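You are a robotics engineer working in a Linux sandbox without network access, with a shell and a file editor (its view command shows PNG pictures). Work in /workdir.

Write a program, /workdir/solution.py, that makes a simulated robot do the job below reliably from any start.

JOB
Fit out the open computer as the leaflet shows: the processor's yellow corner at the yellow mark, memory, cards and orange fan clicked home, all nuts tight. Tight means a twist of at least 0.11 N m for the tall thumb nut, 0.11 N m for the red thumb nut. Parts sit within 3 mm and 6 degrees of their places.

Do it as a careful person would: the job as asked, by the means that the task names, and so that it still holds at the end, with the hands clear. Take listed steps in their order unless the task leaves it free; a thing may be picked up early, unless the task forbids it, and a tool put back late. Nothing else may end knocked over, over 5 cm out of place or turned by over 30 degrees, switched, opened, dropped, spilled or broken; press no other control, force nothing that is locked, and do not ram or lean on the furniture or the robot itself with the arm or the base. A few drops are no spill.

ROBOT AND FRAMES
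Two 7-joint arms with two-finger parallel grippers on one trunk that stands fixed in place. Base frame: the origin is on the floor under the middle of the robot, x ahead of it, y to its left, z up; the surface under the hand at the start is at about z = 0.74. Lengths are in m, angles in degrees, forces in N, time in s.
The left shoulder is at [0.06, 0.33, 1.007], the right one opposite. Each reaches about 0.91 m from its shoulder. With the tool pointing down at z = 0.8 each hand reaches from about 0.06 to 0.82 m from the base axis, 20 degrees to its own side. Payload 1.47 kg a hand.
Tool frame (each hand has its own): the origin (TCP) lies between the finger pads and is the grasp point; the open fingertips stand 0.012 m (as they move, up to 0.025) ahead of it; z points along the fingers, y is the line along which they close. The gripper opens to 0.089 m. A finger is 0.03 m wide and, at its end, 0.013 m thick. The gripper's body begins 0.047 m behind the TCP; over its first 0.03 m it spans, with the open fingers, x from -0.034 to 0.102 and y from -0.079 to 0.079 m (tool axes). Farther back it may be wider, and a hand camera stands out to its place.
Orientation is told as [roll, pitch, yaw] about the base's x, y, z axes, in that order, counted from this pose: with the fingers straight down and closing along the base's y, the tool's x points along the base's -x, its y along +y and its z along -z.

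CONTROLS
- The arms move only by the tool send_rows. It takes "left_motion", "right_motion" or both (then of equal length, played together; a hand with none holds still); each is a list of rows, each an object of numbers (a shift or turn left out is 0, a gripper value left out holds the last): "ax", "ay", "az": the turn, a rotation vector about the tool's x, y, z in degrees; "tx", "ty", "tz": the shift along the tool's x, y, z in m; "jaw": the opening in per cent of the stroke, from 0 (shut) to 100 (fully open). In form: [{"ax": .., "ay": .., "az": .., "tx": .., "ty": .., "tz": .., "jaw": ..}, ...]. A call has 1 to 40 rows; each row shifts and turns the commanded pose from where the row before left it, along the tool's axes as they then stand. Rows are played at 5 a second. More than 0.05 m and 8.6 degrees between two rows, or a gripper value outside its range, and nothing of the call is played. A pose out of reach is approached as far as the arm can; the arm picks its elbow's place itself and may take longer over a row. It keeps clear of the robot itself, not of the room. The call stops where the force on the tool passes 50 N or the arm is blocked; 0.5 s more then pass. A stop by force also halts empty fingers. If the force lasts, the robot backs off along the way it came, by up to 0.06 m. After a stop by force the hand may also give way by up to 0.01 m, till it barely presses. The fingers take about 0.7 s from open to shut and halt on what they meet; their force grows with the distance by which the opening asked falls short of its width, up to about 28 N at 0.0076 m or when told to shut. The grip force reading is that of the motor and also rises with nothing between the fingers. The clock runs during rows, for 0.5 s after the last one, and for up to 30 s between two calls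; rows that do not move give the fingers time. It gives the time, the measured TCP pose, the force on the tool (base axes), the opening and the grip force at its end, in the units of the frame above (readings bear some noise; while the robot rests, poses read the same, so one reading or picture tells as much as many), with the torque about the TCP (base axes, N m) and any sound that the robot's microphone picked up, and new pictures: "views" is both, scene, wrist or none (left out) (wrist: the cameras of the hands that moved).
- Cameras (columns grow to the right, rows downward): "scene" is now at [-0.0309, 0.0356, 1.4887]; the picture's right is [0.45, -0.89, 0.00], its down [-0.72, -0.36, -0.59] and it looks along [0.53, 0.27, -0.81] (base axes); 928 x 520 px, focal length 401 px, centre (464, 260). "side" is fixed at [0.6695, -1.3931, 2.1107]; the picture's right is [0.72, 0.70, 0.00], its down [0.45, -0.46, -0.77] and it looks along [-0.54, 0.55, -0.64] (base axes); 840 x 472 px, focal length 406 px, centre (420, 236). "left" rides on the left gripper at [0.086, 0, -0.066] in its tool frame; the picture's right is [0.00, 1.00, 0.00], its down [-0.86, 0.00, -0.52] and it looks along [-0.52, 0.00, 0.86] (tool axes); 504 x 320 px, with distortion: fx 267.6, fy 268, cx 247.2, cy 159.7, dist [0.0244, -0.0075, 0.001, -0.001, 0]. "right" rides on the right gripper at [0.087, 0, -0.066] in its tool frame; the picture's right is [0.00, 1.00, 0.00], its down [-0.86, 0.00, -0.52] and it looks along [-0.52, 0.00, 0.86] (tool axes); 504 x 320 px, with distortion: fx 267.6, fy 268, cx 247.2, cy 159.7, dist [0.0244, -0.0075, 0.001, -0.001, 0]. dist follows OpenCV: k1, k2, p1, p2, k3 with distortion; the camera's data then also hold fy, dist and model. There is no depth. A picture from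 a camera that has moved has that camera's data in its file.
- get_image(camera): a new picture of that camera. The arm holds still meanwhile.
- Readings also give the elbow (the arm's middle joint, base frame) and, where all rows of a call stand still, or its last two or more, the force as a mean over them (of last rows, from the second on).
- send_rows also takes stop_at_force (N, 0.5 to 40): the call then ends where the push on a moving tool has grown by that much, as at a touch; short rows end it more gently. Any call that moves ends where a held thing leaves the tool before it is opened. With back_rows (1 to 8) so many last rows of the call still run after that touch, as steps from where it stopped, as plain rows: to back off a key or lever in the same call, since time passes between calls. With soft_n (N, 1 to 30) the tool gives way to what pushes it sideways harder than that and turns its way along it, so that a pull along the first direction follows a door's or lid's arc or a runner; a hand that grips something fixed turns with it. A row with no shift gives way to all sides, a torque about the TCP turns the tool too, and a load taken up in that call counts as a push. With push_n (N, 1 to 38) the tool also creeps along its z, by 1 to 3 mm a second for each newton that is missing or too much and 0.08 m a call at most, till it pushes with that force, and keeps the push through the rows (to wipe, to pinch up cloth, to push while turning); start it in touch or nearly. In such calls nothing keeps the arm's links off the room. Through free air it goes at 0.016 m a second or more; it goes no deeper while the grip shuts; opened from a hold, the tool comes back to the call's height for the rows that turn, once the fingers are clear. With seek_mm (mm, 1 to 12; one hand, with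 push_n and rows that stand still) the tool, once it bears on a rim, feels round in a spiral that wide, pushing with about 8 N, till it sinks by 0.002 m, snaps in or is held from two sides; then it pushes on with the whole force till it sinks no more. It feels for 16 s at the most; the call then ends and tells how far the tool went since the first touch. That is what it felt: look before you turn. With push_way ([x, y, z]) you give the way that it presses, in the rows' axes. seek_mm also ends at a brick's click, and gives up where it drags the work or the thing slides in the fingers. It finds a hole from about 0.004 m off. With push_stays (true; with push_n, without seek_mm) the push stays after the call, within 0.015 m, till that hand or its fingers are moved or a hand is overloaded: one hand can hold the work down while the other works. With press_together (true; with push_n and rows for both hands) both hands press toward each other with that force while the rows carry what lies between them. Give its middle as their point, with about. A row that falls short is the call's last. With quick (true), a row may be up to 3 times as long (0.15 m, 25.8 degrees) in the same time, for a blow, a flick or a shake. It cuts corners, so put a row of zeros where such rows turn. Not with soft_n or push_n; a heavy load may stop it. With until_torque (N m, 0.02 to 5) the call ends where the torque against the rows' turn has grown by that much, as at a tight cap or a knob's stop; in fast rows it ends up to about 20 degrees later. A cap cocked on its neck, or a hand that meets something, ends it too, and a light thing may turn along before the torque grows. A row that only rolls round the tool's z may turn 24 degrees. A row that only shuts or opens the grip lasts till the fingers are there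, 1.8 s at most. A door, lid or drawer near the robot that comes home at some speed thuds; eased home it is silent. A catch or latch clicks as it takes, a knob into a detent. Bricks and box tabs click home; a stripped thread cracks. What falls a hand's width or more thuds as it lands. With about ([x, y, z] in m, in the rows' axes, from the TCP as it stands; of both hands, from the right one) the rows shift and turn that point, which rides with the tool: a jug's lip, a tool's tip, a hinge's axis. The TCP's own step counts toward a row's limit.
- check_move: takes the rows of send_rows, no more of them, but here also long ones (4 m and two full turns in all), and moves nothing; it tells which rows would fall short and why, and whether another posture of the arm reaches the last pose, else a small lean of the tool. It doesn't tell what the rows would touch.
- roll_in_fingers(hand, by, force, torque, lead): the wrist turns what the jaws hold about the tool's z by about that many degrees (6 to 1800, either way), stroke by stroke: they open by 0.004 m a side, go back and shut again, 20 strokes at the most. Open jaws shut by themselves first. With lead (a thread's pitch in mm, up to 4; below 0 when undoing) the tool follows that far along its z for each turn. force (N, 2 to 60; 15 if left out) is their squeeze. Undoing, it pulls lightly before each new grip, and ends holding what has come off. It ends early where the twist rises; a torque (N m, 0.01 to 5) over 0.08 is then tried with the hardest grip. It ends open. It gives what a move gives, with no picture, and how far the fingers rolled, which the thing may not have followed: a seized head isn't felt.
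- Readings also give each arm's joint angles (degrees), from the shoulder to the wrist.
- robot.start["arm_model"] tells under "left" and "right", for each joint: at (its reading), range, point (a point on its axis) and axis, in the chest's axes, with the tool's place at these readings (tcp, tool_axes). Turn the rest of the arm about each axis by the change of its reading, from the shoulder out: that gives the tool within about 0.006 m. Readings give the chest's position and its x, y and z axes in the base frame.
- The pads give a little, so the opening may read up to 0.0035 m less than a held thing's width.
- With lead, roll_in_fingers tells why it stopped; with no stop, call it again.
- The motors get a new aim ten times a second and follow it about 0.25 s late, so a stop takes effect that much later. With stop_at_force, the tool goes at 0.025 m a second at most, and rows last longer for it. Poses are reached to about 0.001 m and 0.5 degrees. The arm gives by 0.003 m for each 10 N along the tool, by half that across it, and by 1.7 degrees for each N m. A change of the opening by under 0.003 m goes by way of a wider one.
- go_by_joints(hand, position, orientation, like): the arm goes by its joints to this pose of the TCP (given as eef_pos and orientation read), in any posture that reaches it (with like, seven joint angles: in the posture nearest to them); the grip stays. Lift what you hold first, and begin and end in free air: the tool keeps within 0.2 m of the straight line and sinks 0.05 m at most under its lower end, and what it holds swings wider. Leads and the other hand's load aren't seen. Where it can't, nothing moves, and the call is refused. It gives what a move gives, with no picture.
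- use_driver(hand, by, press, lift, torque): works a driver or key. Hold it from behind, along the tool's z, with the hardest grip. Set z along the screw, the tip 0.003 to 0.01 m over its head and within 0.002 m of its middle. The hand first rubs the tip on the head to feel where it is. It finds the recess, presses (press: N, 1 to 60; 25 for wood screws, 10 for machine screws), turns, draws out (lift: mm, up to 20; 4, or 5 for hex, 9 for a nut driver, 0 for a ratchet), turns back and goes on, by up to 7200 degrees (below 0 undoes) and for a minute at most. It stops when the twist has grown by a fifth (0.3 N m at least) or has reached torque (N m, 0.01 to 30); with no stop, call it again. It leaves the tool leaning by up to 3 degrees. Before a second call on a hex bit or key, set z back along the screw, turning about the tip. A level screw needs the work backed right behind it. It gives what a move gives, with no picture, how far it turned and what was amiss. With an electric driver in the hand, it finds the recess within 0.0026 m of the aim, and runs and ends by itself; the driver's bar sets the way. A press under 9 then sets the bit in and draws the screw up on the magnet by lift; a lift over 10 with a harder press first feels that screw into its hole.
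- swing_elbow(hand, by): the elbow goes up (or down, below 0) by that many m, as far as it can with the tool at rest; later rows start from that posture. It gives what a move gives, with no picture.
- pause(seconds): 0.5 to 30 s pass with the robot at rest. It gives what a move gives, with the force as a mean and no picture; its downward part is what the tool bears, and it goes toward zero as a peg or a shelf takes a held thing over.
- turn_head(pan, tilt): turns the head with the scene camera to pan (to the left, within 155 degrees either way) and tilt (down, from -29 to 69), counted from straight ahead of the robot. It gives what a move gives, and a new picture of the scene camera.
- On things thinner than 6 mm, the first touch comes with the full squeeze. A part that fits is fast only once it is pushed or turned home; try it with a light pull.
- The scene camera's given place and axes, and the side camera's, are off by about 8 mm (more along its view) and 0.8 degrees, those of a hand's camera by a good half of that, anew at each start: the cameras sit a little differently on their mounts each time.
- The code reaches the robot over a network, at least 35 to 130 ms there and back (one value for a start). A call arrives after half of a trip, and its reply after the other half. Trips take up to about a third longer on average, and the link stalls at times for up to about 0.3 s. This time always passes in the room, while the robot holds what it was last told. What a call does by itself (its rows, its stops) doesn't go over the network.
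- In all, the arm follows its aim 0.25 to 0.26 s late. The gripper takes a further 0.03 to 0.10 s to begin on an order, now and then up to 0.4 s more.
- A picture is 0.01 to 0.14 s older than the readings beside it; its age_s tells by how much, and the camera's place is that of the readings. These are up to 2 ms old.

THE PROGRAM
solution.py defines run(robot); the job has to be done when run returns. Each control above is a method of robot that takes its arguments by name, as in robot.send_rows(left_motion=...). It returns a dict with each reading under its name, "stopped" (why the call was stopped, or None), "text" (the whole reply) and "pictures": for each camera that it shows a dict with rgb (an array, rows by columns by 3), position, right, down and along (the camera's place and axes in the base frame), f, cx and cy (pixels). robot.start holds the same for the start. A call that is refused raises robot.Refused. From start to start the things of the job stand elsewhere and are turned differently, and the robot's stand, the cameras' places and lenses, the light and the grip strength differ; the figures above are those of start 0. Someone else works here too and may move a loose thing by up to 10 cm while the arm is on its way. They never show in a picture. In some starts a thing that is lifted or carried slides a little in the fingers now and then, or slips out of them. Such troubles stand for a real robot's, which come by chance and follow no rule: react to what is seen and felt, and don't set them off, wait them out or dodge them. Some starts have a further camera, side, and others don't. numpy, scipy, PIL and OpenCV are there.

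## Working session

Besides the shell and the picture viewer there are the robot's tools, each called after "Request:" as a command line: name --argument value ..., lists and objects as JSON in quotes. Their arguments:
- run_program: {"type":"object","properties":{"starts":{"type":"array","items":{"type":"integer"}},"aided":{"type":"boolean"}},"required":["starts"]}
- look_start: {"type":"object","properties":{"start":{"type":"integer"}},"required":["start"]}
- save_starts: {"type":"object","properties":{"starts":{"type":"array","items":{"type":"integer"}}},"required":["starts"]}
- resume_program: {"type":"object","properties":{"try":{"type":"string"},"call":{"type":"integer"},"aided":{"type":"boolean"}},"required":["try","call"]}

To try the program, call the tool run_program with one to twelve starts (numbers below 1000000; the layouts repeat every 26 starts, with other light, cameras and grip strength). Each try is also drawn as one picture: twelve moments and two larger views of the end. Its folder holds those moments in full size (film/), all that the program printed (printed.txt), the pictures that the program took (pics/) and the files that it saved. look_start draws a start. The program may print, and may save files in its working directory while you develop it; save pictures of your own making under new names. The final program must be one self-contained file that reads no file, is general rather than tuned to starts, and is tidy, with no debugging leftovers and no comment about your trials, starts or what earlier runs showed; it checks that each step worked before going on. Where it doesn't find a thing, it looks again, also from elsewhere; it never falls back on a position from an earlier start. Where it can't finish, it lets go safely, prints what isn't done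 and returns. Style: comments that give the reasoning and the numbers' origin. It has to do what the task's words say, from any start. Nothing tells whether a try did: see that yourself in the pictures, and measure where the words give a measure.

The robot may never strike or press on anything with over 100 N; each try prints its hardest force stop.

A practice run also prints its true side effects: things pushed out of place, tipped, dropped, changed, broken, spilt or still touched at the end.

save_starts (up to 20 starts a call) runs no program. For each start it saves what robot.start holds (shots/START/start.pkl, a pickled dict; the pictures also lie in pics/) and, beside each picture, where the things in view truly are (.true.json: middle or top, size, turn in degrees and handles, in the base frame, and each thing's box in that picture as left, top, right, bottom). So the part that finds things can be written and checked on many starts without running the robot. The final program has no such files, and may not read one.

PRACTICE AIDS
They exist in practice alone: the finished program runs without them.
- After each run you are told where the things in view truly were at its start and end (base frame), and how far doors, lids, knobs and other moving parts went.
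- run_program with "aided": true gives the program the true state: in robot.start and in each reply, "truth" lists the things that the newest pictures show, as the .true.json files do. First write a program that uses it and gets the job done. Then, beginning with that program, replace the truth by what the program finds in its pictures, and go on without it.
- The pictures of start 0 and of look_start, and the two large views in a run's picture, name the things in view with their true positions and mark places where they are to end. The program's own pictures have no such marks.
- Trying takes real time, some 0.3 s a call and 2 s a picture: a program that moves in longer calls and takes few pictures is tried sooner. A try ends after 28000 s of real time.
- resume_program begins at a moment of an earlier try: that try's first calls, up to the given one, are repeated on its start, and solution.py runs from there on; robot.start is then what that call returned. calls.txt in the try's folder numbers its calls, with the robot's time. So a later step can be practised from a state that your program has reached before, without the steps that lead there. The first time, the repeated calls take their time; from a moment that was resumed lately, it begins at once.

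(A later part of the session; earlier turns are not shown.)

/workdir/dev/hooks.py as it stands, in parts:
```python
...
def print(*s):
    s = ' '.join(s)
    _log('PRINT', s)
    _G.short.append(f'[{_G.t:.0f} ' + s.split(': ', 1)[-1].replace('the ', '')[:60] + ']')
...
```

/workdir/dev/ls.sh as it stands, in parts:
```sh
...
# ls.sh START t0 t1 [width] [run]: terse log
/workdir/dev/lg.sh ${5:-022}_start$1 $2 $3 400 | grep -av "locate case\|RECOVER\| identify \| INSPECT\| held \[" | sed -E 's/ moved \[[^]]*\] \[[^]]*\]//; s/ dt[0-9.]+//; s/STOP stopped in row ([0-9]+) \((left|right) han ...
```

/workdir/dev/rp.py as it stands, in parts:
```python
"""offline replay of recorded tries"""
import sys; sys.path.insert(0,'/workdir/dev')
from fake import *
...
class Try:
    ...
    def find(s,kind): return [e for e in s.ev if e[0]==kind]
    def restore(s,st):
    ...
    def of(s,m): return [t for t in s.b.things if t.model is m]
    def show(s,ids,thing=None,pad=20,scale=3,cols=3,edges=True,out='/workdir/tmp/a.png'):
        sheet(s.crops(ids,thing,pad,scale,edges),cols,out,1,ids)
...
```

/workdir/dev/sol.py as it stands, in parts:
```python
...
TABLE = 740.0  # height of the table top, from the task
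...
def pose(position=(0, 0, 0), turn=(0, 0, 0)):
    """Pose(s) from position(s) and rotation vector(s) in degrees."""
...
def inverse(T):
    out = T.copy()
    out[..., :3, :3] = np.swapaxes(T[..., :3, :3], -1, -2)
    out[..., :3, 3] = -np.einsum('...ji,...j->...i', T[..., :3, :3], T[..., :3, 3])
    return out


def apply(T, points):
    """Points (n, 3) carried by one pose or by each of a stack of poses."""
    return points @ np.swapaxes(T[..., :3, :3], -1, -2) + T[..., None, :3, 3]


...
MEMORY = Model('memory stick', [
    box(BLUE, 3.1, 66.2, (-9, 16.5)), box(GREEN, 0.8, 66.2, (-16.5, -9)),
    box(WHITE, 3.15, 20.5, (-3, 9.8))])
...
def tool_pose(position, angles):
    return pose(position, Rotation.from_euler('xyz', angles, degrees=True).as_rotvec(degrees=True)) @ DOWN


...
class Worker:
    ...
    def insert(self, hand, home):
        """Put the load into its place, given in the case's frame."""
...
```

```bash
cd /workdir && cat > /tmp/e2.py <<'E'
import re,glob,numpy as np
from scipy.spatial.transform import Rotation as R
def parse(l):
    m=re.match(r'\s*([\d.]+) c\s*\d+ #(\d+)\s+\. (\w\w) (\w) (\d*) *(\[[^\]]*\])? *(\[[^\]]*\])? *(.*?)-> \[([^\]]*)\] \[([^\]]*)\] F \[([^\]]*)\] w([\d.]+) dt([\d.]+) (STOP)?(.*)',l)
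    if not m: return
    f=lambda s: np.array(s.strip('[]').replace(',',' ').split(),float) if s else None
    return dict(t=float(m[1]),n=int(m[2]),c=m[3],h=m[4],rows=m[5],d=f(m[6]),jaw=m[7],what=m[8],p=f(m[9]),o=f(m[10]),F=f(m[11]),w=float(m[12]),dt=float(m[13]),stop=bool(m[14]),text=m[15])
if __name__=='__main__':
  out={}
  for fn in sorted(glob.glob('runs/032*/log.txt')):
    L=[x for x in map(parse,open(fn,errors='ignore')) if x]
    for i,c in enumerate(L[:-3]):
        if 'push_n' in c['what']:
            k=i+1
            while L[k]['jaw'] and 'push' not in L[k]['what']: k+=1
            n=L[k]
            if n['c']!='se' or 'push' in n['what'] or n['stop'] or n['h']!=c['h']: continue
            Rm=R.from_euler('xyz',c['o'],degrees=True).as_matrix()@np.diag([-1,1,-1])
            off=n['p']-(c['p']+Rm@n['d'])
            out.setdefault((c['what'].strip(),c['rows'],k-i-1),[]).append((*off,c['F'][2],c['p'][2]-L[i-1]['p'][2],L[i-1]['stop'],L[k-1]['p'][2]-c['p'][2]))
  np.set_printoptions(precision=1,suppress=True,linewidth=200)
  for k,v in out.items():
    v=np.array(v); print(k,len(v),'mean',v.mean(0),'sd',v.std(0))
  print(np.array(out[('soft_n=2 push_n=15','8',1)])[:30])
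E
python3 /tmp/e2.py; grep -a "heard: " -h runs/032*/log.txt | grep -ao "heard: [a-z, ]*" | sort | uniq -c; grep -al "heard: pop" runs/*/log.txt
```

```text
('push_n=3', '7', 0) 21 mean [-0.1  0.4 -2.   3.1  3.2  1.   0. ] sd [1.  1.1 1.5 0.9 2.  0.  0. ]
('soft_n=2 push_n=3', '8', 1) 10 mean [ 0.  -0.  -0.9  3.2 -0.3  1.  -1. ] sd [1.  0.5 0.9 1.1 0.5 0.  0.6]
('push_n=3', '24', 0) 12 mean [ 0.6  0.4 -0.8  3.6 -0.3  1.   0. ] sd [0.8 1.  0.8 1.2 1.1 0.  0. ]
('soft_n=2 push_n=6', '8', 1) 84 mean [-0.4  0.1 -2.4  3.8 -4.5  0.8  0.1] sd [1.1 1.2 1.4 2.9 7.  0.4 0.7]
('push_n=3', '6', 1) 48 mean [ 0.1 -0.1  1.8 -3.   0.   0.   0.6] sd [1.1 1.4 1.1 1.  0.  0.  1. ]
('soft_n=2 push_n=15', '8', 1) 42 mean [-2.3  0.  -8.1 13.8 -2.9  0.8 -0.2] sd [1.  1.5 2.3 1.9 2.4 0.4 0.4]
('soft_n=1 push_n=3', '6', 1) 13 mean [-0.4 -0.  -1.4  1.6 -0.   0.8 -1.1] sd [1.4 1.3 1.3 2.5 0.1 0.4 0.9]
('push_n=6', '24', 0) 1 mean [-0.7  1.2 -2.2  6.5 -2.7  1.   0. ] sd [0. 0. 0. 0. 0. 0. 0.]
('seek_mm=4 push_n=6', '3', 0) 2 mean [-1.  -5.2 -3.1  6.  -3.4  0.   0. ] sd [0.3 1.3 1.5 0.2 0.2 0.  0. ]
[[ -1.8   3.8  -7.4  15.9  -2.    0.    0. ]
 [ -3.4  -0.7  -7.2  14.6  -2.2   1.    0. ]
 [ -3.3   0.1  -6.9  12.   -4.6   1.    0. ]
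 [ -2.6  -1.3  -7.2  13.8  -3.    1.   -0.1]
 [ -3.4   0.8  -7.7  14.6  -4.2   1.   -0.7]
 [ -2.6  -2.1  -6.5  11.8  -3.1   1.   -0.1]
 [ -1.7  -2.6 -10.6  12.5  -1.9   1.   -0.1]
 [ -2.9  -0.1  -8.7  12.3  -5.6   1.   -0.2]
 [ -1.4   2.   -8.8  12.1   0.5   1.   -1.9]
 [ -1.7   0.8  -6.4  13.2  -3.9   1.   -0.1]
 [ -3.7  -2.3  -6.9  11.9  -4.5   1.    0. ]
 [ -3.    0.6  -9.4  14.3  -2.1   1.    0. ]
 [ -3.1   2.   -3.4  10.  -14.3   1.   -0.1]
 [ -1.9   0.3  -7.8  14.2  -1.2   0.   -0.1]
 [ -2.8   0.2  -9.8  16.7  -2.3   1.   -0.1]
 [ -4.2   2.1  -8.3  13.7  -3.    1.   -1.3]
 [ -1.8   0.5  -7.2  14.4  -2.5   1.    0. ]
 [ -0.3   0.6 -10.6  16.   -6.    1.   -0.1]
 [ -2.5  -0.5  -8.7  13.2  -1.6   1.    0.3]
 [ -1.3  -1.3 -14.4  14.4  -0.9   0.   -0.2]
 [ -1.1  -0.9 -13.   12.5  -1.5   0.   -0.2]
 [ -3.2  -0.1  -7.3  14.3  -1.4   1.    0. ]
 [ -2.4  -0.7  -8.   16.7  -2.5   1.    0. ]
 [ -2.6   2.4  -6.5  16.   -1.3   0.   -0.7]
 [ -2.   -0.3  -7.5  12.7  -2.5   1.   -0.1]
 [ -1.7  -2.6 -10.6  12.8  -1.3   1.   -0.1]
 [  0.1  -0.6  -7.9  15.7  -1.2   0.    0. ]
 [ -1.2   1.4  -6.8  12.   -4.7   1.   -1.5]
 [ -0.2  -2.3 -12.   12.9  -6.    1.   -0.2]
 [ -2.7  -1.   -6.7  15.2  -1.8   1.    0. ]]
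      2 heard: pop
     38 heard: snap
     20 heard: snap 
      1 heard: thud
      6 heard: thud 
runs/022_start357/log.txt
runs/027_start371/log.txt
runs/032_start407/log.txt
runs/032_start410/log.txt
```

```bash
cd /workdir && for r in 022_start357 027_start371 032_start410; do echo "== $r"; n=$(grep -an "heard: pop" runs/$r/log.txt | head -1 | cut -d: -f1); sed -n "$((n-7)),$((n+14))p" runs/$r/log.txt | grep -av "search\| view \| go " | sed -E 's/ +/ /g; s/ moved \[[^]]*\] \[[^]]*\]//; s/c ?[0-9]+ #[0-9]+//' | cut -c1-170; done
```

```text
== 022_start357
1064.8  locate memory stick held [130] met 24 24 19 23 31 21 52 32 35 of 12 err [-1.7 0.3 -9.9] yaw -90/-90 tilt 1/5 BAD
1064.8  locate case [129, 130] met 57 62 of 1713 err [ 0.3 -1.2 0. ] yaw -91/-91 tilt 0/0
1067.1  . se l 1 [ 7.6 0.3 -1.2] stop_at_force=4 -> [433.2 236.9 828.6] [ 0. -10.2 179.9] F [-0.1 0.7 -0.4] w6.3 dt2.3 
1068.0  . se l 1 [ 1.3 -0. 7.1] stop_at_force=4 -> [432.5 236.8 820.2] [ 0. -10.2 179.9] F [ 0.2 0.3 -0.8] w6.3 dt0.9 
1070.6  . se l 10 [ 2. -0. 11.3] stop_at_force=4 -> [432.4 237.6 810.3] [ 0. -10.2 179.9] F [ 0.9 -0.1 -0.9] w6.3 dt2.6 
1072.8  . se l 8 [0. 0. 0.] soft_n=2 push_n=15 -> [429.6 238.3 799.9] [ -0.8 -9.7 179.3] F [-3. -0.9 13.5] w6.3 dt2.2 heard: snap
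1074.3  . se l 1 [0. 0. 0.] [12.3] -> [429.6 238.1 799.9] [ -0.8 -9.8 179.3] F [ 0.7 -0.9 -0.5] w11.6 dt1.5 heard: pop
1076.9  . se l 10 [ -0. -0. -45.] stop_at_force=8 -> [435. 236.7 840.3] [ -0.5 -10.2 179.6] F [ 0.5 -0.3 0. ] w12.1 dt2.6 
1079.6  . se l 5 [ 0. 0. -47.8] stop_at_force=16 -> [445. 238.8 886.2] [ -0.5 -10.2 179.6] F [ 0.1 0. -0.2] w12.1 dt2.7 
1079.6  locate_seated memory stick [131, 132] met 57 51 53 37 of 25 err [-0.5 0.1 1. ] yaw -91/-91 tilt 0/0
1079.6  is_home True [-0.2 -0. -0. ] 0.10519032157124768
1079.6  is_home True [-0.2 -0. -0. ] 0.10519032157124768
1079.6  ===== memory stick
1079.6  MEMO:L0
1079.6  grip [ 1. 0. 0. 0. 0. -1. 0. 0. 21.1] 6.2
1082.5  . se l 1 [0. 0. 0.] [22.2] -> [444.6 238.9 886. ] [ -0.3 -10.1 179.5] F [0.1 0. 0.4] w22.0 dt2.9 
1086.1  locate memory stick [133] met 87 87 of 41 err [-0.6 -0.1 0.4] yaw 174/-6 tilt 0/0
== 027_start371
 373.9  . se l 1 [1.7 0. 7.8] stop_at_force=4 -> [529.2 238.9 819.3] [ -0.1 -14.9 -175.4] F [ 0.2 -0.4 0. ] w6.5 dt1.6 
 376.6  . se l 16 [ 4.5 0. 16.9] stop_at_force=4 -> [528.7 237.8 811.3] [ -0.1 -14.9 -175.4] F [ 0. -1.3 -0.8] w6.5 dt2.7 STOP stopped in row 10 (left hand): the force on
 378.8  . se l 8 [0. 0. 0.] soft_n=2 push_n=15 -> [530.9 240.5 801.9] [ 2.2 -14.7 -176.1] F [-2.3 0.5 14.7] w6.5 dt2.2 heard: snap
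 380.3  . se l 1 [0. 0. 0.] [12.5] -> [529.1 240.4 799.3] [ 2.4 -15. -176. ] F [-1.1 3.7 -0.6] w10.7 dt1.5 
 381.9  . se l 10 [ 0. 0. -45.] stop_at_force=8 -> [531.3 241.7 805. ] [ 2.9 -15. -176.2] F [2.2 2.2 2.9] w11.8 dt1.6 STOP stopped in row 5 (left hand): the force on the 
 381.9  PRINT memory stick: the fingers caught on something as they left the memory stick
 381.9  RECOVER
 386.0  . se l 10 [ 0. 0. -90.9] stop_at_force=16 -> [553.7 246.5 890.2] [ 2.1 -15. -175.8] F [ 0.8 0.3 -0.1] w11.8 dt4.1 heard: pop
 392.6  locate_seated memory stick [75, 76, 77] met 58 51 75 73 of 228 err [ 0.3 -0.6 0. ] yaw 94/-86 tilt 2/0
 392.6  is_home True [ 0.6 0.2 -1. ] 2.0466515490718087
 392.6  ===== network card
 392.6  NETW:L0
 392.6  grip [ 0. 1. 0. 0. 0. -1. 3.1 2.4 26. ] 8.0
 395.2  . se l 1 [0. 0. 0.] [24.0] -> [525. 273.3 902.7] [ -0.2 -15. -90. ] F [ 0.1 -0.3 0.1] w24.1 dt2.6 
== 032_start410
1077.0  . se l 1 [ 1.9 -0.6 7.8] stop_at_force=4 -> [473.5 232. 818.1] [ 0.1 -15.2 177.7] F [ 0.5 -0.1 0.8] w6.2 dt1.6 
1078.9  . se l 16 [ 4.5 0. 16.9] stop_at_force=4 -> [473.2 232.4 813.3] [ 0.1 -15.2 177.7] F [-1. -0.4 0.3] w6.2 dt1.9 STOP stopped in row 7 (left hand): the force on the
1081.0  . se l 8 [0. 0. 0.] soft_n=2 push_n=15 -> [472.9 233.7 801.2] [ 1.7 -14.9 177.4] F [-3.5 1.8 13.8] w6.2 dt2.1 heard: snap
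1082.9  . se l 1 [0. 0. 0.] [12.2] -> [473. 236.2 801.8] [ 2. -15. 177.7] F [-1.1 4.2 -1.5] w10.6 dt1.9 
1084.4  . se l 10 [ 0. -0. -45.] stop_at_force=8 -> [473.8 235.8 803.1] [ 2.4 -15.3 177.6] F [-0.5 2.2 1.2] w11.0 dt1.5 STOP stopped in row 5 (left hand): the force on th
1084.4  PRINT memory stick: the fingers caught on something as they left the memory stick
1084.4  RECOVER
1088.7  . se l 10 [ 0. -0. -92.9] stop_at_force=16 -> [498. 237.2 892.1] [ 1.6 -15.1 177.6] F [-0.4 0.2 0.1] w12.2 dt4.3 heard: pop
1095.9  locate_seated memory stick [120, 121, 122] met 81 58 80 81 22 31 22 58 24 of 143 err [-0.4 -0.7 1. ] yaw -92/88 tilt 0/0
1095.9  is_home True [ 0.7 0.1 -0. ] 0.21602842152552199
1095.9  ===== network card
1095.9  NETW:L1
1095.9  grip [ 0. 1. 0. 0. 0. -1. 3.1 2.4 26. ] 8.0
1099.1  . se l 1 [0. 0. 0.] [24.0] -> [435.1 235.5 896.8] [ -0.3 -15. 0.2] F [ 0.2 -0.5 -0.9] w23.9 dt3.2 
```

```bash
cd /workdir && cat > /tmp/e1.py <<'E'
import sys; sys.path.insert(0,'/workdir/dev')
from rp import *
t=Try('032_start414')
for i in (119,121,123,126,131):
    print(i,[(np.round(np.array(l['centre'])*1e3,1).tolist(),l['yaw'],l['tilt']) for l in t.raw[i]['truth'] if l['name']=='memory stick'])
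e=t.find('measure'); e=[x for x in e if 123 in x[2]][0]; t.restore(e[-1])
th=[x for x in t.of(MEMORY) if x.T is not None][0]
t.show([122,123,124,125],th,pad=70,scale=2,cols=2,edges=False)
E
python3 /tmp/e1.py; cat src/10_geometry.py | sed -n 60,182p; cat dev/mode_resume.py dev/mode_steps.py dev/mk.sh
```

```text
119 [([349.0, 631.0, 768.0], 8.0, 0), ([390.0, 637.0, 768.0], 8.0, 0)]
121 [([379.0, 614.0, 767.0], 7.0, 27), ([391.0, 637.0, 768.0], 8.0, 0)]
123 [([374.0, 613.0, 765.0], 5.0, 42), ([391.0, 637.0, 768.0], 8.0, 0)]
126 [([374.0, 613.0, 765.0], 5.0, 42), ([391.0, 637.0, 768.0], 8.0, 0)]
131 [([372.0, 612.0, 765.0], 9.0, 43), ([390.0, 637.0, 768.0], 8.0, 0)]

def norm(v):
    return np.sqrt(np.einsum('...i,...i', v, v))


def unit(v):
    return v / (norm(v)[..., None] + 1e-12)


def angle(a, b):
    """Angle between unit vectors, in degrees."""
    return np.degrees(np.arccos(np.clip(np.sum(a * b, -1), -1, 1)))


BOX, ROD, WEDGE = range(3)


class Solids:
    """Boxes, rods (round about their z) and wedges (the half of a box at its -x -y corner)."""

    def __init__(self, T, half, kind, paint):
        self.T, self.half, self.kind, self.paint = T, half, kind, paint

    @staticmethod
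    def join(many):
        return Solids(*(np.concatenate([getattr(s, name) for s in many])
                        for name in ('T', 'half', 'kind', 'paint')))

    def __getitem__(self, which):
        return Solids(self.T[which], self.half[which], self.kind[which], self.paint[which])

    def __len__(self):
        return len(self.half)

    def at(self, T):
        return Solids(T @ self.T, self.half, self.kind, self.paint)

    def corners(self):
        signs = np.array(list(itertools.product((-1, 1), repeat=3)))
        return apply(self.T, signs * self.half[:, None])

    def contain(self, points):
        """Whether each point lies inside any of the solids."""
        p = apply(inverse(self.T), points) / self.half[:, None]
        kind = self.kind[:, None]
        return ((np.abs(p).max(-1) < 1) & ((kind != ROD) | (norm(p[..., :2]) < 1))
                & ((kind != WEDGE) | (p[..., 0] + p[..., 1] < 0))).any(0)


def cast(rays, solids):
    """Depth and index (-1 for none) of the first solid on each ray (x, y, 1) from the origin."""
    depth, index = np.full(len(rays), 1e6), np.full(len(rays), -1)
    if not len(rays):
        return depth, index
    # Only rays within the bounds of a solid's projected corners are tested against it.
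    corners = solids.corners()
    ahead = corners[..., 2] > 1
    flat = corners[..., :2] / np.maximum(corners[..., 2:], 1)
    low, high = flat.min(1).astype(np.float32), flat.max(1).astype(np.float32)
    x, y = rays[:, 0].astype(np.float32), rays[:, 1].astype(np.float32)
    near = np.flatnonzero(ahead.any(1) & (low[:, 0] < x.max()) & (high[:, 0] > x.min())
                          & (low[:, 1] < y.max()) & (high[:, 1] > y.min()))
    low, high = low[near], high[near]
    s, r = np.nonzero((x > low[:, :1]) & (x < high[:, :1]) & (y > low[:, 1:]) & (y < high[:, 1:]))
    s = near[s]
    # In a solid's own frame, scaled to the unit cube, a ray is o + t d.
    back = (inverse(solids.T)[:, :3] / solids.half[:, :, None]).transpose(1, 2, 0)
    o = back[:, 3][:, s]
    d = back[:, 0][:, s] * x[r] + back[:, 1][:, s] * y[r] + back[:, 2][:, s] + 1e-12
    middle, reach = -o / d, 1 / np.abs(d)
    enter, leave = (middle - reach).max(0), (middle + reach).min(0)
    k = np.flatnonzero(solids.kind[s] == ROD)
    a = d[0, k] ** 2 + d[1, k] ** 2
    b = -(o[0, k] * d[0, k] + o[1, k] * d[1, k]) / a
    root = np.sqrt(np.maximum(b * b - (o[0, k] ** 2 + o[1, k] ** 2 - 1) / a, 0))
    enter[k], leave[k] = np.maximum(enter[k], b - root), np.minimum(leave[k], b + root)
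    k = np.flatnonzero(solids.kind[s] == WEDGE)
    slope = d[0, k] + d[1, k]
    cut = -(o[0, k] + o[1, k]) / slope
    enter[k] = np.where(slope < 0, np.maximum(enter[k], cut), enter[k])
    leave[k] = np.where(slope > 0, np.minimum(leave[k], cut), leave[k])
    k = np.flatnonzero((enter < leave) & (enter > 0))
    np.minimum.at(depth, r[k], enter[k])
    k = k[enter[k] == depth[r[k]]]
    index[r[k]] = s[k]
    return depth, index


def clearance(moving, poses, fixed, sweep=(0, 0, 0), enough=30.0):
    """For each pose, the gap between `moving` put there and `fixed` (below 0: overlap).

    All solids count as boxes, and `moving` is smeared along its `sweep` vector (base axes).
    The gap is the widest along the 15 separating axes, and is told up to `enough`.
    """
    poses = poses.reshape(-1, 4, 4)
    out = np.full(len(poses), float(enough))
    sweep = np.broadcast_to(np.asarray(sweep, float) / 2, (len(poses), 3))
    T = poses[:, None] @ moving.T
    centre = T[..., :3, 3] + sweep[:, None]
    extent = np.einsum('pmij,mj->pmi', np.abs(T[..., :3, :3]), moving.half) + np.abs(sweep[:, None])
    other = np.einsum('fij,fj->fi', np.abs(fixed.T[:, :3, :3]), fixed.half) + enough
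    near = np.ones(centre.shape[:2] + (len(fixed),), bool)
    for i in range(3):
        near &= np.abs(centre[..., i, None] - fixed.T[:, i, 3]) < extent[..., i, None] + other[:, i]
    pairs = np.argwhere(near)
    for first in range(0, len(pairs), 20000):  # in pieces, to bound the memory
        p, m, f = pairs[first:first + 20000].T
        into = np.swapaxes(fixed.T[f, :3, :3], 1, 2)
        R = (into @ T[p, m, :3, :3]).transpose(1, 2, 0)
        c = np.einsum('nij,nj->in', into, centre[p, m] - fixed.T[f, :3, 3])
        s = np.einsum('nij,nj->in', into, sweep[p])
        a, b, A = fixed.half[f].T, moving.half[m].T, np.abs(R)
        gap = np.maximum((np.abs(c) - np.abs(s) - a - (A * b).sum(1)).max(0),
                         (np.abs((R * c[:, None]).sum(0)) - np.abs((R * s[:, None]).sum(0))
                          - b - (A * a[:, None]).sum(0)).max(0))
        for i, j in itertools.product(range(3), repeat=2):
            u, v, x, y = (i + 1) % 3, (i + 2) % 3, (j + 1) % 3, (j + 2) % 3
            wide = (np.abs(c[v] * R[u, j] - c[u] * R[v, j]) - np.abs(s[v] * R[u, j] - s[u] * R[v, j])
                    - a[u] * A[v, j] - a[v] * A[u, j] - b[x] * A[i, y] - b[y] * A[i, x])
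            length = np.hypot(R[u, j], R[v, j])
            gap = np.maximum(gap, np.where(length > 0.05, wide / np.maximum(length, 0.05), -1e6))
        np.minimum.at(out, p, gap)
    return out
_OLD = {"arm_model": {"left": {"at": [-67.33, -19.6, 42.0, 123.2, 13.63, 72.14, 148.74], "range": [[-175.0, 175.0], [-116.0, 118.0], [-175.0, 175.0], [-3.0, 181.0], [-175.0, 175.0], [-95.0, 178.0], [-175.0, 175.0]], "point": [[0.06, 0.33, 0.0], [0.06, 0.33, 0.0], [0.0221, 0.2393, 0.276], [0.0687, 0.2597, 0.2891], [0.3765, 0.4253, 0.2556], [0.3765, 0.4253, 0.2556], [0.4414, 0.4648, 0.1585]], "axis": [[0.0, 0.0, -1.0], [-0.9227, 0.3855, 0.0], [0.1293, 0.3096, -0.942], [-0.4427, 0.8681, 0.2245], [-0.8133, -0.4942, 0.3072], [-0.5193, 0.8546, 0.0002], [0.0006, 0.0001, 1.0]], "slides": [False, False, False, False, False, False, False], "tcp": [0.4413, 0.4648, 0.0087], "tool_axes": [[-1.0, -0.0004, 0.0006], [-0.0004, 1.0, -0.0001], [-0.0006, -0.0001, -1.0]]}, "right": {"at": [37.47, 13.56, 6.2, 87.57, -1.48, 78.94, -136.23], "range": [[-175.0, 175.0], [-116.0, 118.0], [-175.0, 175.0], [-3.0, 181.0], [-175.0, 175.0], [-95.0, 178.0], [-175.0, 175.0]], "point": [[0.06, -0.33, 0.0], [0.06, -0.33, 0.0], [0.1145, -0.2882, 0.2848], [0.1513, -0.2528, 0.2726], [0.4061, -0.0114, 0.283], [0.4061, -0.0114, 0.283], [0.461, 0.0412, 0.186]], "axis": [[0.0, 0.0, 1.0], [-0.6084, 0.7936, 0.0], [0.186, 0.1426, 0.9721], [-0.6882, 0.7251, 0.0253], [0.7085, 0.6792, -0.1917], [-0.692, 0.7219, 0.0], [0.0001, 0.0001, -1.0]], "slides": [False, False, False, False, False, False, False], "tcp": [0.461, 0.0412, 0.0362], "tool_axes": [[-1.0, -0.0003, -0.0001], [-0.0003, 1.0, 0.0001], [0.0001, 0.0001, -1.0]]}}, "chest axes": [[1.0, 0.0004, 0.0], [-0.0004, 1.0, 0.0], [0.0, 0.0, 1.0]], "chest position": [0.001, -0.0,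 1.0066]}
_dev_run = dev_run
def dev_run(robot):
    robot.start = {**_OLD, **robot.start}; _dev_run(robot)
MISHAPS = 7
def dev_run(robot):
    w = Worker(robot); w.eyes.survey()
    _G.short.append('lost:' + ','.join(t.model.name[:4] for t in w.bench.things if t.T is None))
    for k in DEV_STEPS(_ST):
        try: w.do(k)
        except Mishap as m:
            print('FAIL ' + str(m)); w.stand_clear()
            if k < 4: DEV_SKIP.update(range(5))
            if k == 14: DEV_SKIP.update((15, 16))
    w.stand_clear()
DEV_SKIP = set()
def DEV_STEPS(st):
    for k in WANTED(st):
        if k not in DEV_SKIP: yield k
#!/bin/bash
# dev/mk.sh 'steps expression in st' [extra mode file]: solution.py = program + hooks + mode
cd /workdir; dev/build.sh; (cat dev/sol.py dev/hooks.py dev/mode_steps.py; echo "WANTED = lambda st: $1"; [ -n "$2" ] && cat $2) > solution.py; python -m py_compile solution.py
```

View /workdir/tmp/a.png

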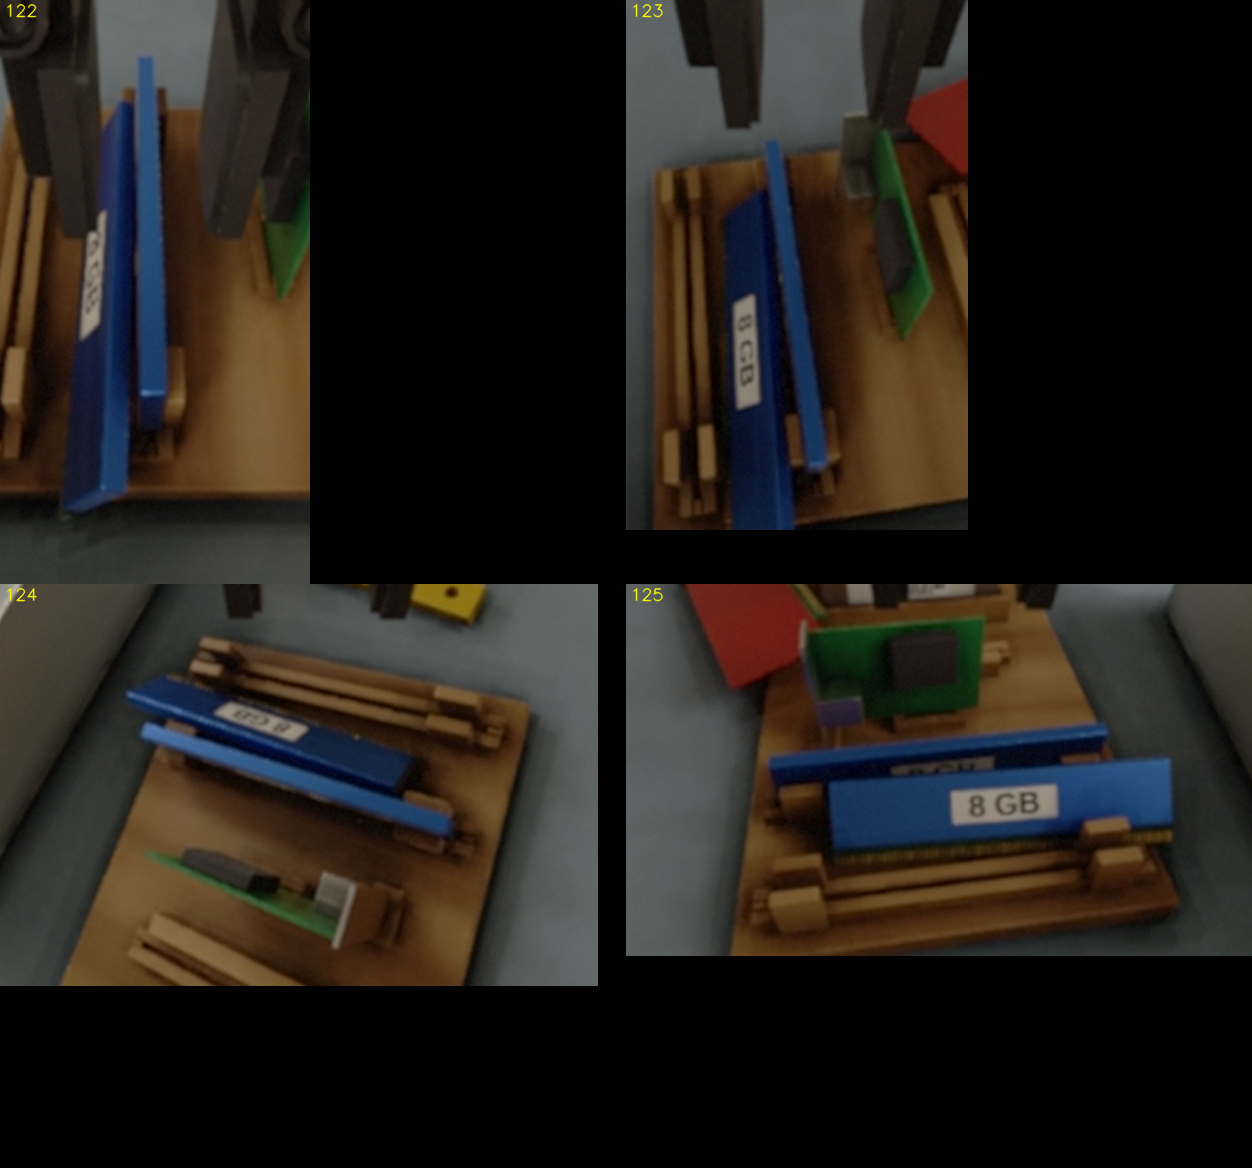

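```bash
cd /workdir && for s in 392 394 396 407; do echo == $s; awk '/===== disk/{p=1} /===== clamp/{p=0} p' runs/032_start$s/log.txt | grep -a "grip \[\|push_n\|PRINT\|touch\|force on the tool\| I[0-9]\|\[1[0-9.]*\]  ->\|\[2[0-9.]*\]  ->" | grep -av "search" | sed -E 's/ +/ /g; s/c ?[0-9]+ #[0-9]+//; s/stop_at_force=/saf/; s/STOP.*row ([0-9]+).*/row\1/; s/ dt[0-9.]+//' | cut -c1-130; done
```

```text
== 392
1413.5  grip [ 0. 1. 0. 0. 0. -1. 0. 0. 27.8] 9.5
1418.4  . se l 1 [0. 0. 0.] [25.5] -> [453.2 108.9 909.9] [-20.2 9.8 178.3] F [0.2 0.1 0.3] w26.0 
1434.3  I0
1447.7  . se l 8 [0. 0. 0.] soft_n=2 push_n=6 -> [640.1 185.1 810.4] [ -0.1 0. -89.7] F [-1.7 1.6 5.2] w9.6 
1449.0  . se l 1 [0. 0. 0.] [25.6] -> [639.9 185.1 810.3] [ -0.1 0. -89.7] F [0.8 0.2 0.6] w25.4 
1453.6  grip [ 0. 1. 0. 0. 0. -1. 0. 0. 45.8] 9.5
1455.5  . se l 1 [0. 0. 0.] [25.5] -> [639. 184.8 887.4] [ -0.1 0. -89.7] F [ 0.5 -0.6 0. ] w26.0 
1472.7  I0
1489.5  . se l 8 [0. 0. 0.] soft_n=2 push_n=6 -> [616.6 184.8 828.5] [ 0. 0.1 -89.7] F [-1.1 0.6 5. ] w9.5 
1490.9  . se l 1 [0. 0. 0.] [15.5] -> [616.7 184.8 828.6] [ -0.1 0.1 -89.7] F [-0.6 -0.2 0.5] w15.9 
1505.3  grip [ 0. 1. 0. 0.7 0. -0.7 -6.9 0. 48.4] 9.5
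1507.8  . se l 1 [0. 0. 0.] [25.5] -> [737.9 569.9 926.9] [ -0.1 -15.1 60.1] F [0.6 0.8 0.3] w26.1 
1522.9  I45
1543.9  . se l 8 [0. 0. 0.] soft_n=2 push_n=6 -> [663.6 191.5 830.3] [ -0.1 -45. -90. ] F [0.8 1. 4.8] w9.7 
1545.8  . se l 1 [0. 0. 0.] [18.7] -> [663.2 191.4 830.4] [ 0.1 -44.9 -89.8] F [-2. -0.6 0.8] w17.8 
== 394
1398.3  grip [ 0. 1. 0. 0. 0. -1. 0. 0. 27.8] 9.5
1402.7  . se l 1 [0. 0. 0.] [25.5] -> [362.6 139.6 881.3] [ 0. 0. 85.3] F [-0.1 -0.6 0.3] w26.1 
1419.5  I0
1431.8  . se l 20 [-0. 0. 38.5] saf4 -> [526.6 150. 836.6] [ 0. 0.2 -94.9] F [-0.7 -0.9 -1.4] w9.6 row7
1434.0  . se l 8 [0. 0. 0.] soft_n=2 push_n=6 -> [526.6 150.2 818.6] [ -0.1 0.1 -94.9] F [-0.4 0. -0.9] w9.6 
1435.0  . se l 1 [0. 0. 0.] [25.6] -> [527.2 150.3 818.1] [ 0. 0.1 -94.9] F [-0.2 0. 0.3] w25.5 
1449.6  grip [ 0. -1. 0. 0. 0. -1. 0. 0. 45.8] 9.5
1453.8  . se l 1 [0. 0. 0.] [25.5] -> [492.4 153.5 917. ] [ -0.1 -14.9 0. ] F [-0.1 -0.8 -0.2] w25.5 
1467.7  I0
1482.9  . se l 8 [0. 0. 0.] soft_n=2 push_n=6 -> [502.8 154.2 829.7] [ 0. 0. 85.1] F [-0.3 1.6 5.1] w9.5 
1484.3  . se l 1 [0. 0. 0.] [15.5] -> [502.8 154.2 829.8] [-0.1 0. 85.1] F [-0.9 -0.4 -1. ] w15.7 
1488.1  grip [ 0. 1. 0. 0. 0. -1. 0. 0. 45.8] 9.5
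1490.5  . se l 1 [0. 0. 0.] [25.5] -> [502.2 154.1 886.6] [-0.2 -0.2 85.1] F [-0.2 0. 0.6] w25.8 
1506.1  I0
1517.1  . se l 20 [-0. 0. 38.5] saf4 -> [549. 147. 832.7] [ 0.2 -0.2 -94.9] F [0.1 0.5 0.7] w9.5 row18
1519.2  . se l 8 [0. 0. 0.] soft_n=2 push_n=6 -> [549. 147.3 832.4] [ 0.3 -0.4 -94.8] F [0. 1. 4.4] w9.5 
1520.6  . se l 1 [0. 0. 0.] [15.5] -> [548.8 147.2 832.4] [ 0.3 -0.4 -94.8] F [0.2 0. 0.3] w16.0 
== 396
1420.6  grip [ 0. 1. 0. 0. 0. -1. 0. 0. 27.8] 9.5
1424.5  . se l 1 [0. 0. 0.] [25.5] -> [595.2 497.6 918.4] [ -0.1 -15. 60.2] F [-0.2 0. 0.1] w26.0 
1438.7  I0
1455.5  . se l 8 [0. 0. 0.] soft_n=2 push_n=6 -> [556. 146.3 810.7] [ -0.1 0. -90.3] F [-1.2 2.5 6.3] w9.5 
1457.3  . se l 1 [0. 0. 0.] [25.5] -> [555.9 146.3 810.7] [ -0.1 0. -90.3] F [0.7 0. 0. ] w25.7 
1461.8  grip [ 0. 1. 0. 0. 0. -1. 0. 0. 45.8] 9.5
1465.0  . se l 1 [0. 0. 0.] [25.5] -> [556.3 145.3 885.9] [ -0.1 0. -90.3] F [ 0.4 0.2 -0.2] w25.7 
1479.2  I0
1492.5  . se l 8 [0. 0. 0.] soft_n=2 push_n=6 -> [533.6 147. 825.7] [ 0. 0.1 -90.3] F [-1.4 -0.5 5.5] w9.8 
1493.9  . se l 1 [0. 0. 0.] [15.8] -> [533.6 147.1 825.8] [ 0. 0.1 -90.2] F [-0.5 -0.4 1. ] w15.8 
1497.8  grip [ 0. 1. 0. 0. 0. -1. 0. 0. 45.8] 9.5
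1500.2  . se l 1 [0. 0. 0.] [25.5] -> [531.2 149.2 886.6] [ 0. 0.1 -90.2] F [-0.3 0.2 -0.4] w25.7 
1517.7  I0
1531.3  . se l 20 [-0. 0. 38.5] saf4 -> [582.4 146.1 838.3] [ -0.2 0.6 -90.4] F [-1.5 1.4 -0.7] w9.4 row16
1533.5  . se l 8 [0. 0. 0.] soft_n=2 push_n=6 -> [581.6 147.3 828.3] [ 0.1 0. -90.4] F [-3. 3.5 6.9] w9.4 
1535.2  . se l 1 [0. 0. 0.] [15.4] -> [581.5 147.2 828.3] [ 0.1 0. -90.4] F [ 0.1 -0.3 -0.3] w14.8 
== 407
1348.2  grip [ 0. 1. 0. 0. 0. -1. 0. 0. 27.8] 9.5
1352.6  . se l 1 [0. 0. 0.] [25.5] -> [475.1 165.1 880.6] [ 0. -0.1 -91. ] F [-0.7 1.4 0. ] w26.0 
1370.4  I0
1385.6  . se l 20 [-0. 0. 38.5] saf4 -> [638.7 187.8 810.6] [ 0.3 0. -91.2] F [ 1.1 0.3 -0.3] w9.6 row20
1387.9  . se l 8 [0. 0. 0.] soft_n=2 push_n=6 -> [639.2 187.8 810.5] [ -0.1 0. -91.2] F [-1. 0. 5.] w9.6 
1389.3  . se l 1 [0. 0. 0.] [25.6] -> [639.1 187.8 810.5] [ -0.1 0. -91.2] F [-0.2 0.1 -0.9] w25.8 
1394.1  grip [ 0. 1. 0. 0. 0. -1. 0. 0. 45.8] 9.5
1396.7  . se l 1 [0. 0. 0.] [25.5] -> [637.7 188.2 885.8] [ -0.1 0. -91.2] F [-0.1 -0.2 -0.1] w25.8 
1414.1  I0
1429.5  . se l 20 [-0. 0. 38.5] saf4 -> [614.5 187.9 827.3] [ 0. 0. -91.2] F [ 0.3 -0.6 0.5] w9.8 row20
1431.7  . se l 8 [0. 0. 0.] soft_n=2 push_n=6 -> [613.9 189.6 827.3] [ -0.1 0.1 -91.1] F [-1. -0.1 4.5] w9.8 
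1433.1  . se l 1 [0. 0. 0.] [15.8] -> [613.8 189.7 827.2] [ 0. 0.1 -91.1] F [0.6 0.2 0. ] w15.7 
1437.1  grip [ 0. 1. 0. 0.5 0. -0.9 -5. 0. 49.5] 9.5
1439.3  . se l 1 [0. 0. 0.] [25.5] -> [613.7 189.1 885.7] [ 0. 0.1 -91.1] F [0.1 0.3 0.5] w25.9 
1456.4  I30
1470.3  . se l 20 [19.2 0. 33.3] saf4 -> [662.5 193.1 856.8] [ 0. -30.3 -91.3] F [0.7 0.8 0.2] w9.6 row10
1472.5  . se l 8 [0. 0. 0.] soft_n=2 push_n=6 -> [663.3 192.9 854.9] [ 0. -31. -91.5] F [-1. 0.9 4.1] w9.6 
1489.3  . se l 3 [0. 0. 0.] seek_mm=4 push_n=6 -> [665.3 196.1 851.3] [ -0.7 -31. -91.5] F [-5.4 5.4 6.3] w10.0 the left tool went
1489.3  PRINT disk drive: the disk drive did not go in
1502.9  I24
1515.4  . se l 20 [15.9 0. 35. ] saf4 -> [660.9 189.8 857.8] [ -0.1 -24.7 -91.6] F [-0.3 -0.5 -0.1] w9.4 row9
1517.6  . se l 8 [0. 0. 0.] soft_n=2 push_n=6 -> [661. 190.2 857.4] [ 0. -25. -91.7] F [-0.8 0.9 6. ] w9.4 
1534.4  . se l 3 [0. 0. 0.] seek_mm=4 push_n=6 -> [664.3 189.5 854.2] [ 0.6 -24.4 -89.4] F [-0.7 7.2 5.8] w9.9 the left tool went 
1534.4  PRINT disk drive: the disk drive did not go in
1551.7  I21
1570.5  . se l 20 [13.9 0. 35.9] saf4 -> [663.3 189. 831.7] [ -0.1 -20.9 -91.3] F [-0.3 -1.2 0.7] w9.6 row20
1572.7  . se l 8 [0. 0. 0.] soft_n=2 push_n=6 -> [663.6 188.9 831.6] [ -0.1 -20.8 -91.2] F [-1.3 0.5 5. ] w9.6 
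1574.7  . se l 1 [0. 0. 0.] [15.6] -> [663.6 189. 831.8] [ 0. -20.9 -91.3] F [-0.2 0.3 -0.2] w16.0 
```

```bash
cd /workdir && cat > /tmp/e1.py <<'E'
import sys; sys.path.insert(0,'/workdir/dev')
from rp import *
for run,view,poses in (('032_start410',120,[((473.2,232.4,813.3),(.1,-15.2,177.7),6.2),((472.9,233.7,801.2),(1.7,-14.9,177.4),6.2),((473,236.2,801.8),(2,-15,177.7),10.6),((473.8,235.8,803.1),(2.4,-15.3,177.6),11)]),
   ('027_start371',75,[((528.7,237.8,811.3),(-.1,-14.9,-175.4),6.5),((530.9,240.5,801.9),(2.2,-14.7,-176.1),6.5),((529.1,240.4,799.3),(2.4,-15,-176),10.7),((531.3,241.7,805),(2.9,-15,-176.2),11.8)]),
   ('022_start357',131,[((429.6,238.1,799.9),(-.8,-9.8,179.3),11.6)])):
    try: t=Try(run)
    except Exception as e: print(run,e); continue
    if view not in t.raw: print(run,'no rec'); continue
    c=[l for l in t.raw[view]['truth'] if l['name']=='open computer case'][0]
    C=pose((c['centre'][0]*1e3,c['centre'][1]*1e3,TABLE),c['yaw']*Z)
    print(run,c['centre'],c['yaw'],[(l['centre'],l['tilt']) for l in t.raw[view]['truth'] if l['name']=='memory stick'])
    for p,o,w in poses:
        T=inverse(C)@tool_pose(p,o)
        print('  tcp in case',T[:3,3].round(1),'post top in tool',[apply(inverse(T),np.array([[66.3,21.5,z]]))[0].round(1) for z in (93,77)],'nut',apply(inverse(T),np.array([[-31,7.6,73.]]))[0].round(1))
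E
python3 /tmp/e1.py
```

```text
032_start410 [0.462, 0.256, 0.787] -92.0 [([0.47, 0.257, 0.771], 0), ([0.47, 0.233, 0.77], 0)]
  tcp in case [23.2 12.  73.3] post top in tool [array([  4.2,  43.1, -21.5]), array([ 8.4, 43.1, -6. ])] nut [ -4.5 -54.2   1.4]
  tcp in case [21.9 11.7 61.2] post top in tool [array([  1.8,  45.3, -32. ]), array([  5.9,  44.8, -16.6])] nut [ -7.5 -52.5 -11.8]
  tcp in case [19.4 11.7 61.8] post top in tool [array([  1.6,  48. , -31.1]), array([  5.8,  47.4, -15.6])] nut [ -7.1 -50.  -11.4]
  tcp in case [19.8 12.5 63.1] post top in tool [array([  1.1,  47.7, -29.3]), array([  5.3,  47.1, -13.9])] nut [ -7.7 -50.4 -10.3]
027_start371 [0.516, 0.259, 0.787] -86.0 [([0.524, 0.262, 0.771], 0), ([0.526, 0.237, 0.77], 0)]
  tcp in case [22.  11.2 71.3] post top in tool [array([  3.9,  44.3, -23.6]), array([ 8. , 44.4, -8.1])] nut [ -3.4 -53.1  -0.8]
  tcp in case [19.5 13.6 61.9] post top in tool [array([ -0.1,  48. , -30.3]), array([  3.9,  47.4, -14.8])] nut [ -8.7 -50.1 -11.1]
  tcp in case [19.5 11.8 59.3] post top in tool [array([  0.7,  48.3, -33.1]), array([  4.8,  47.6, -17.6])] nut [ -7.6 -49.9 -14.3]
  tcp in case [18.3 14.1 65. ] post top in tool [array([  0.1,  49.4, -26.6]), array([  4.2,  48.6, -11.1])] nut [ -8.5 -48.9  -8.5]
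022_start357 no rec
```

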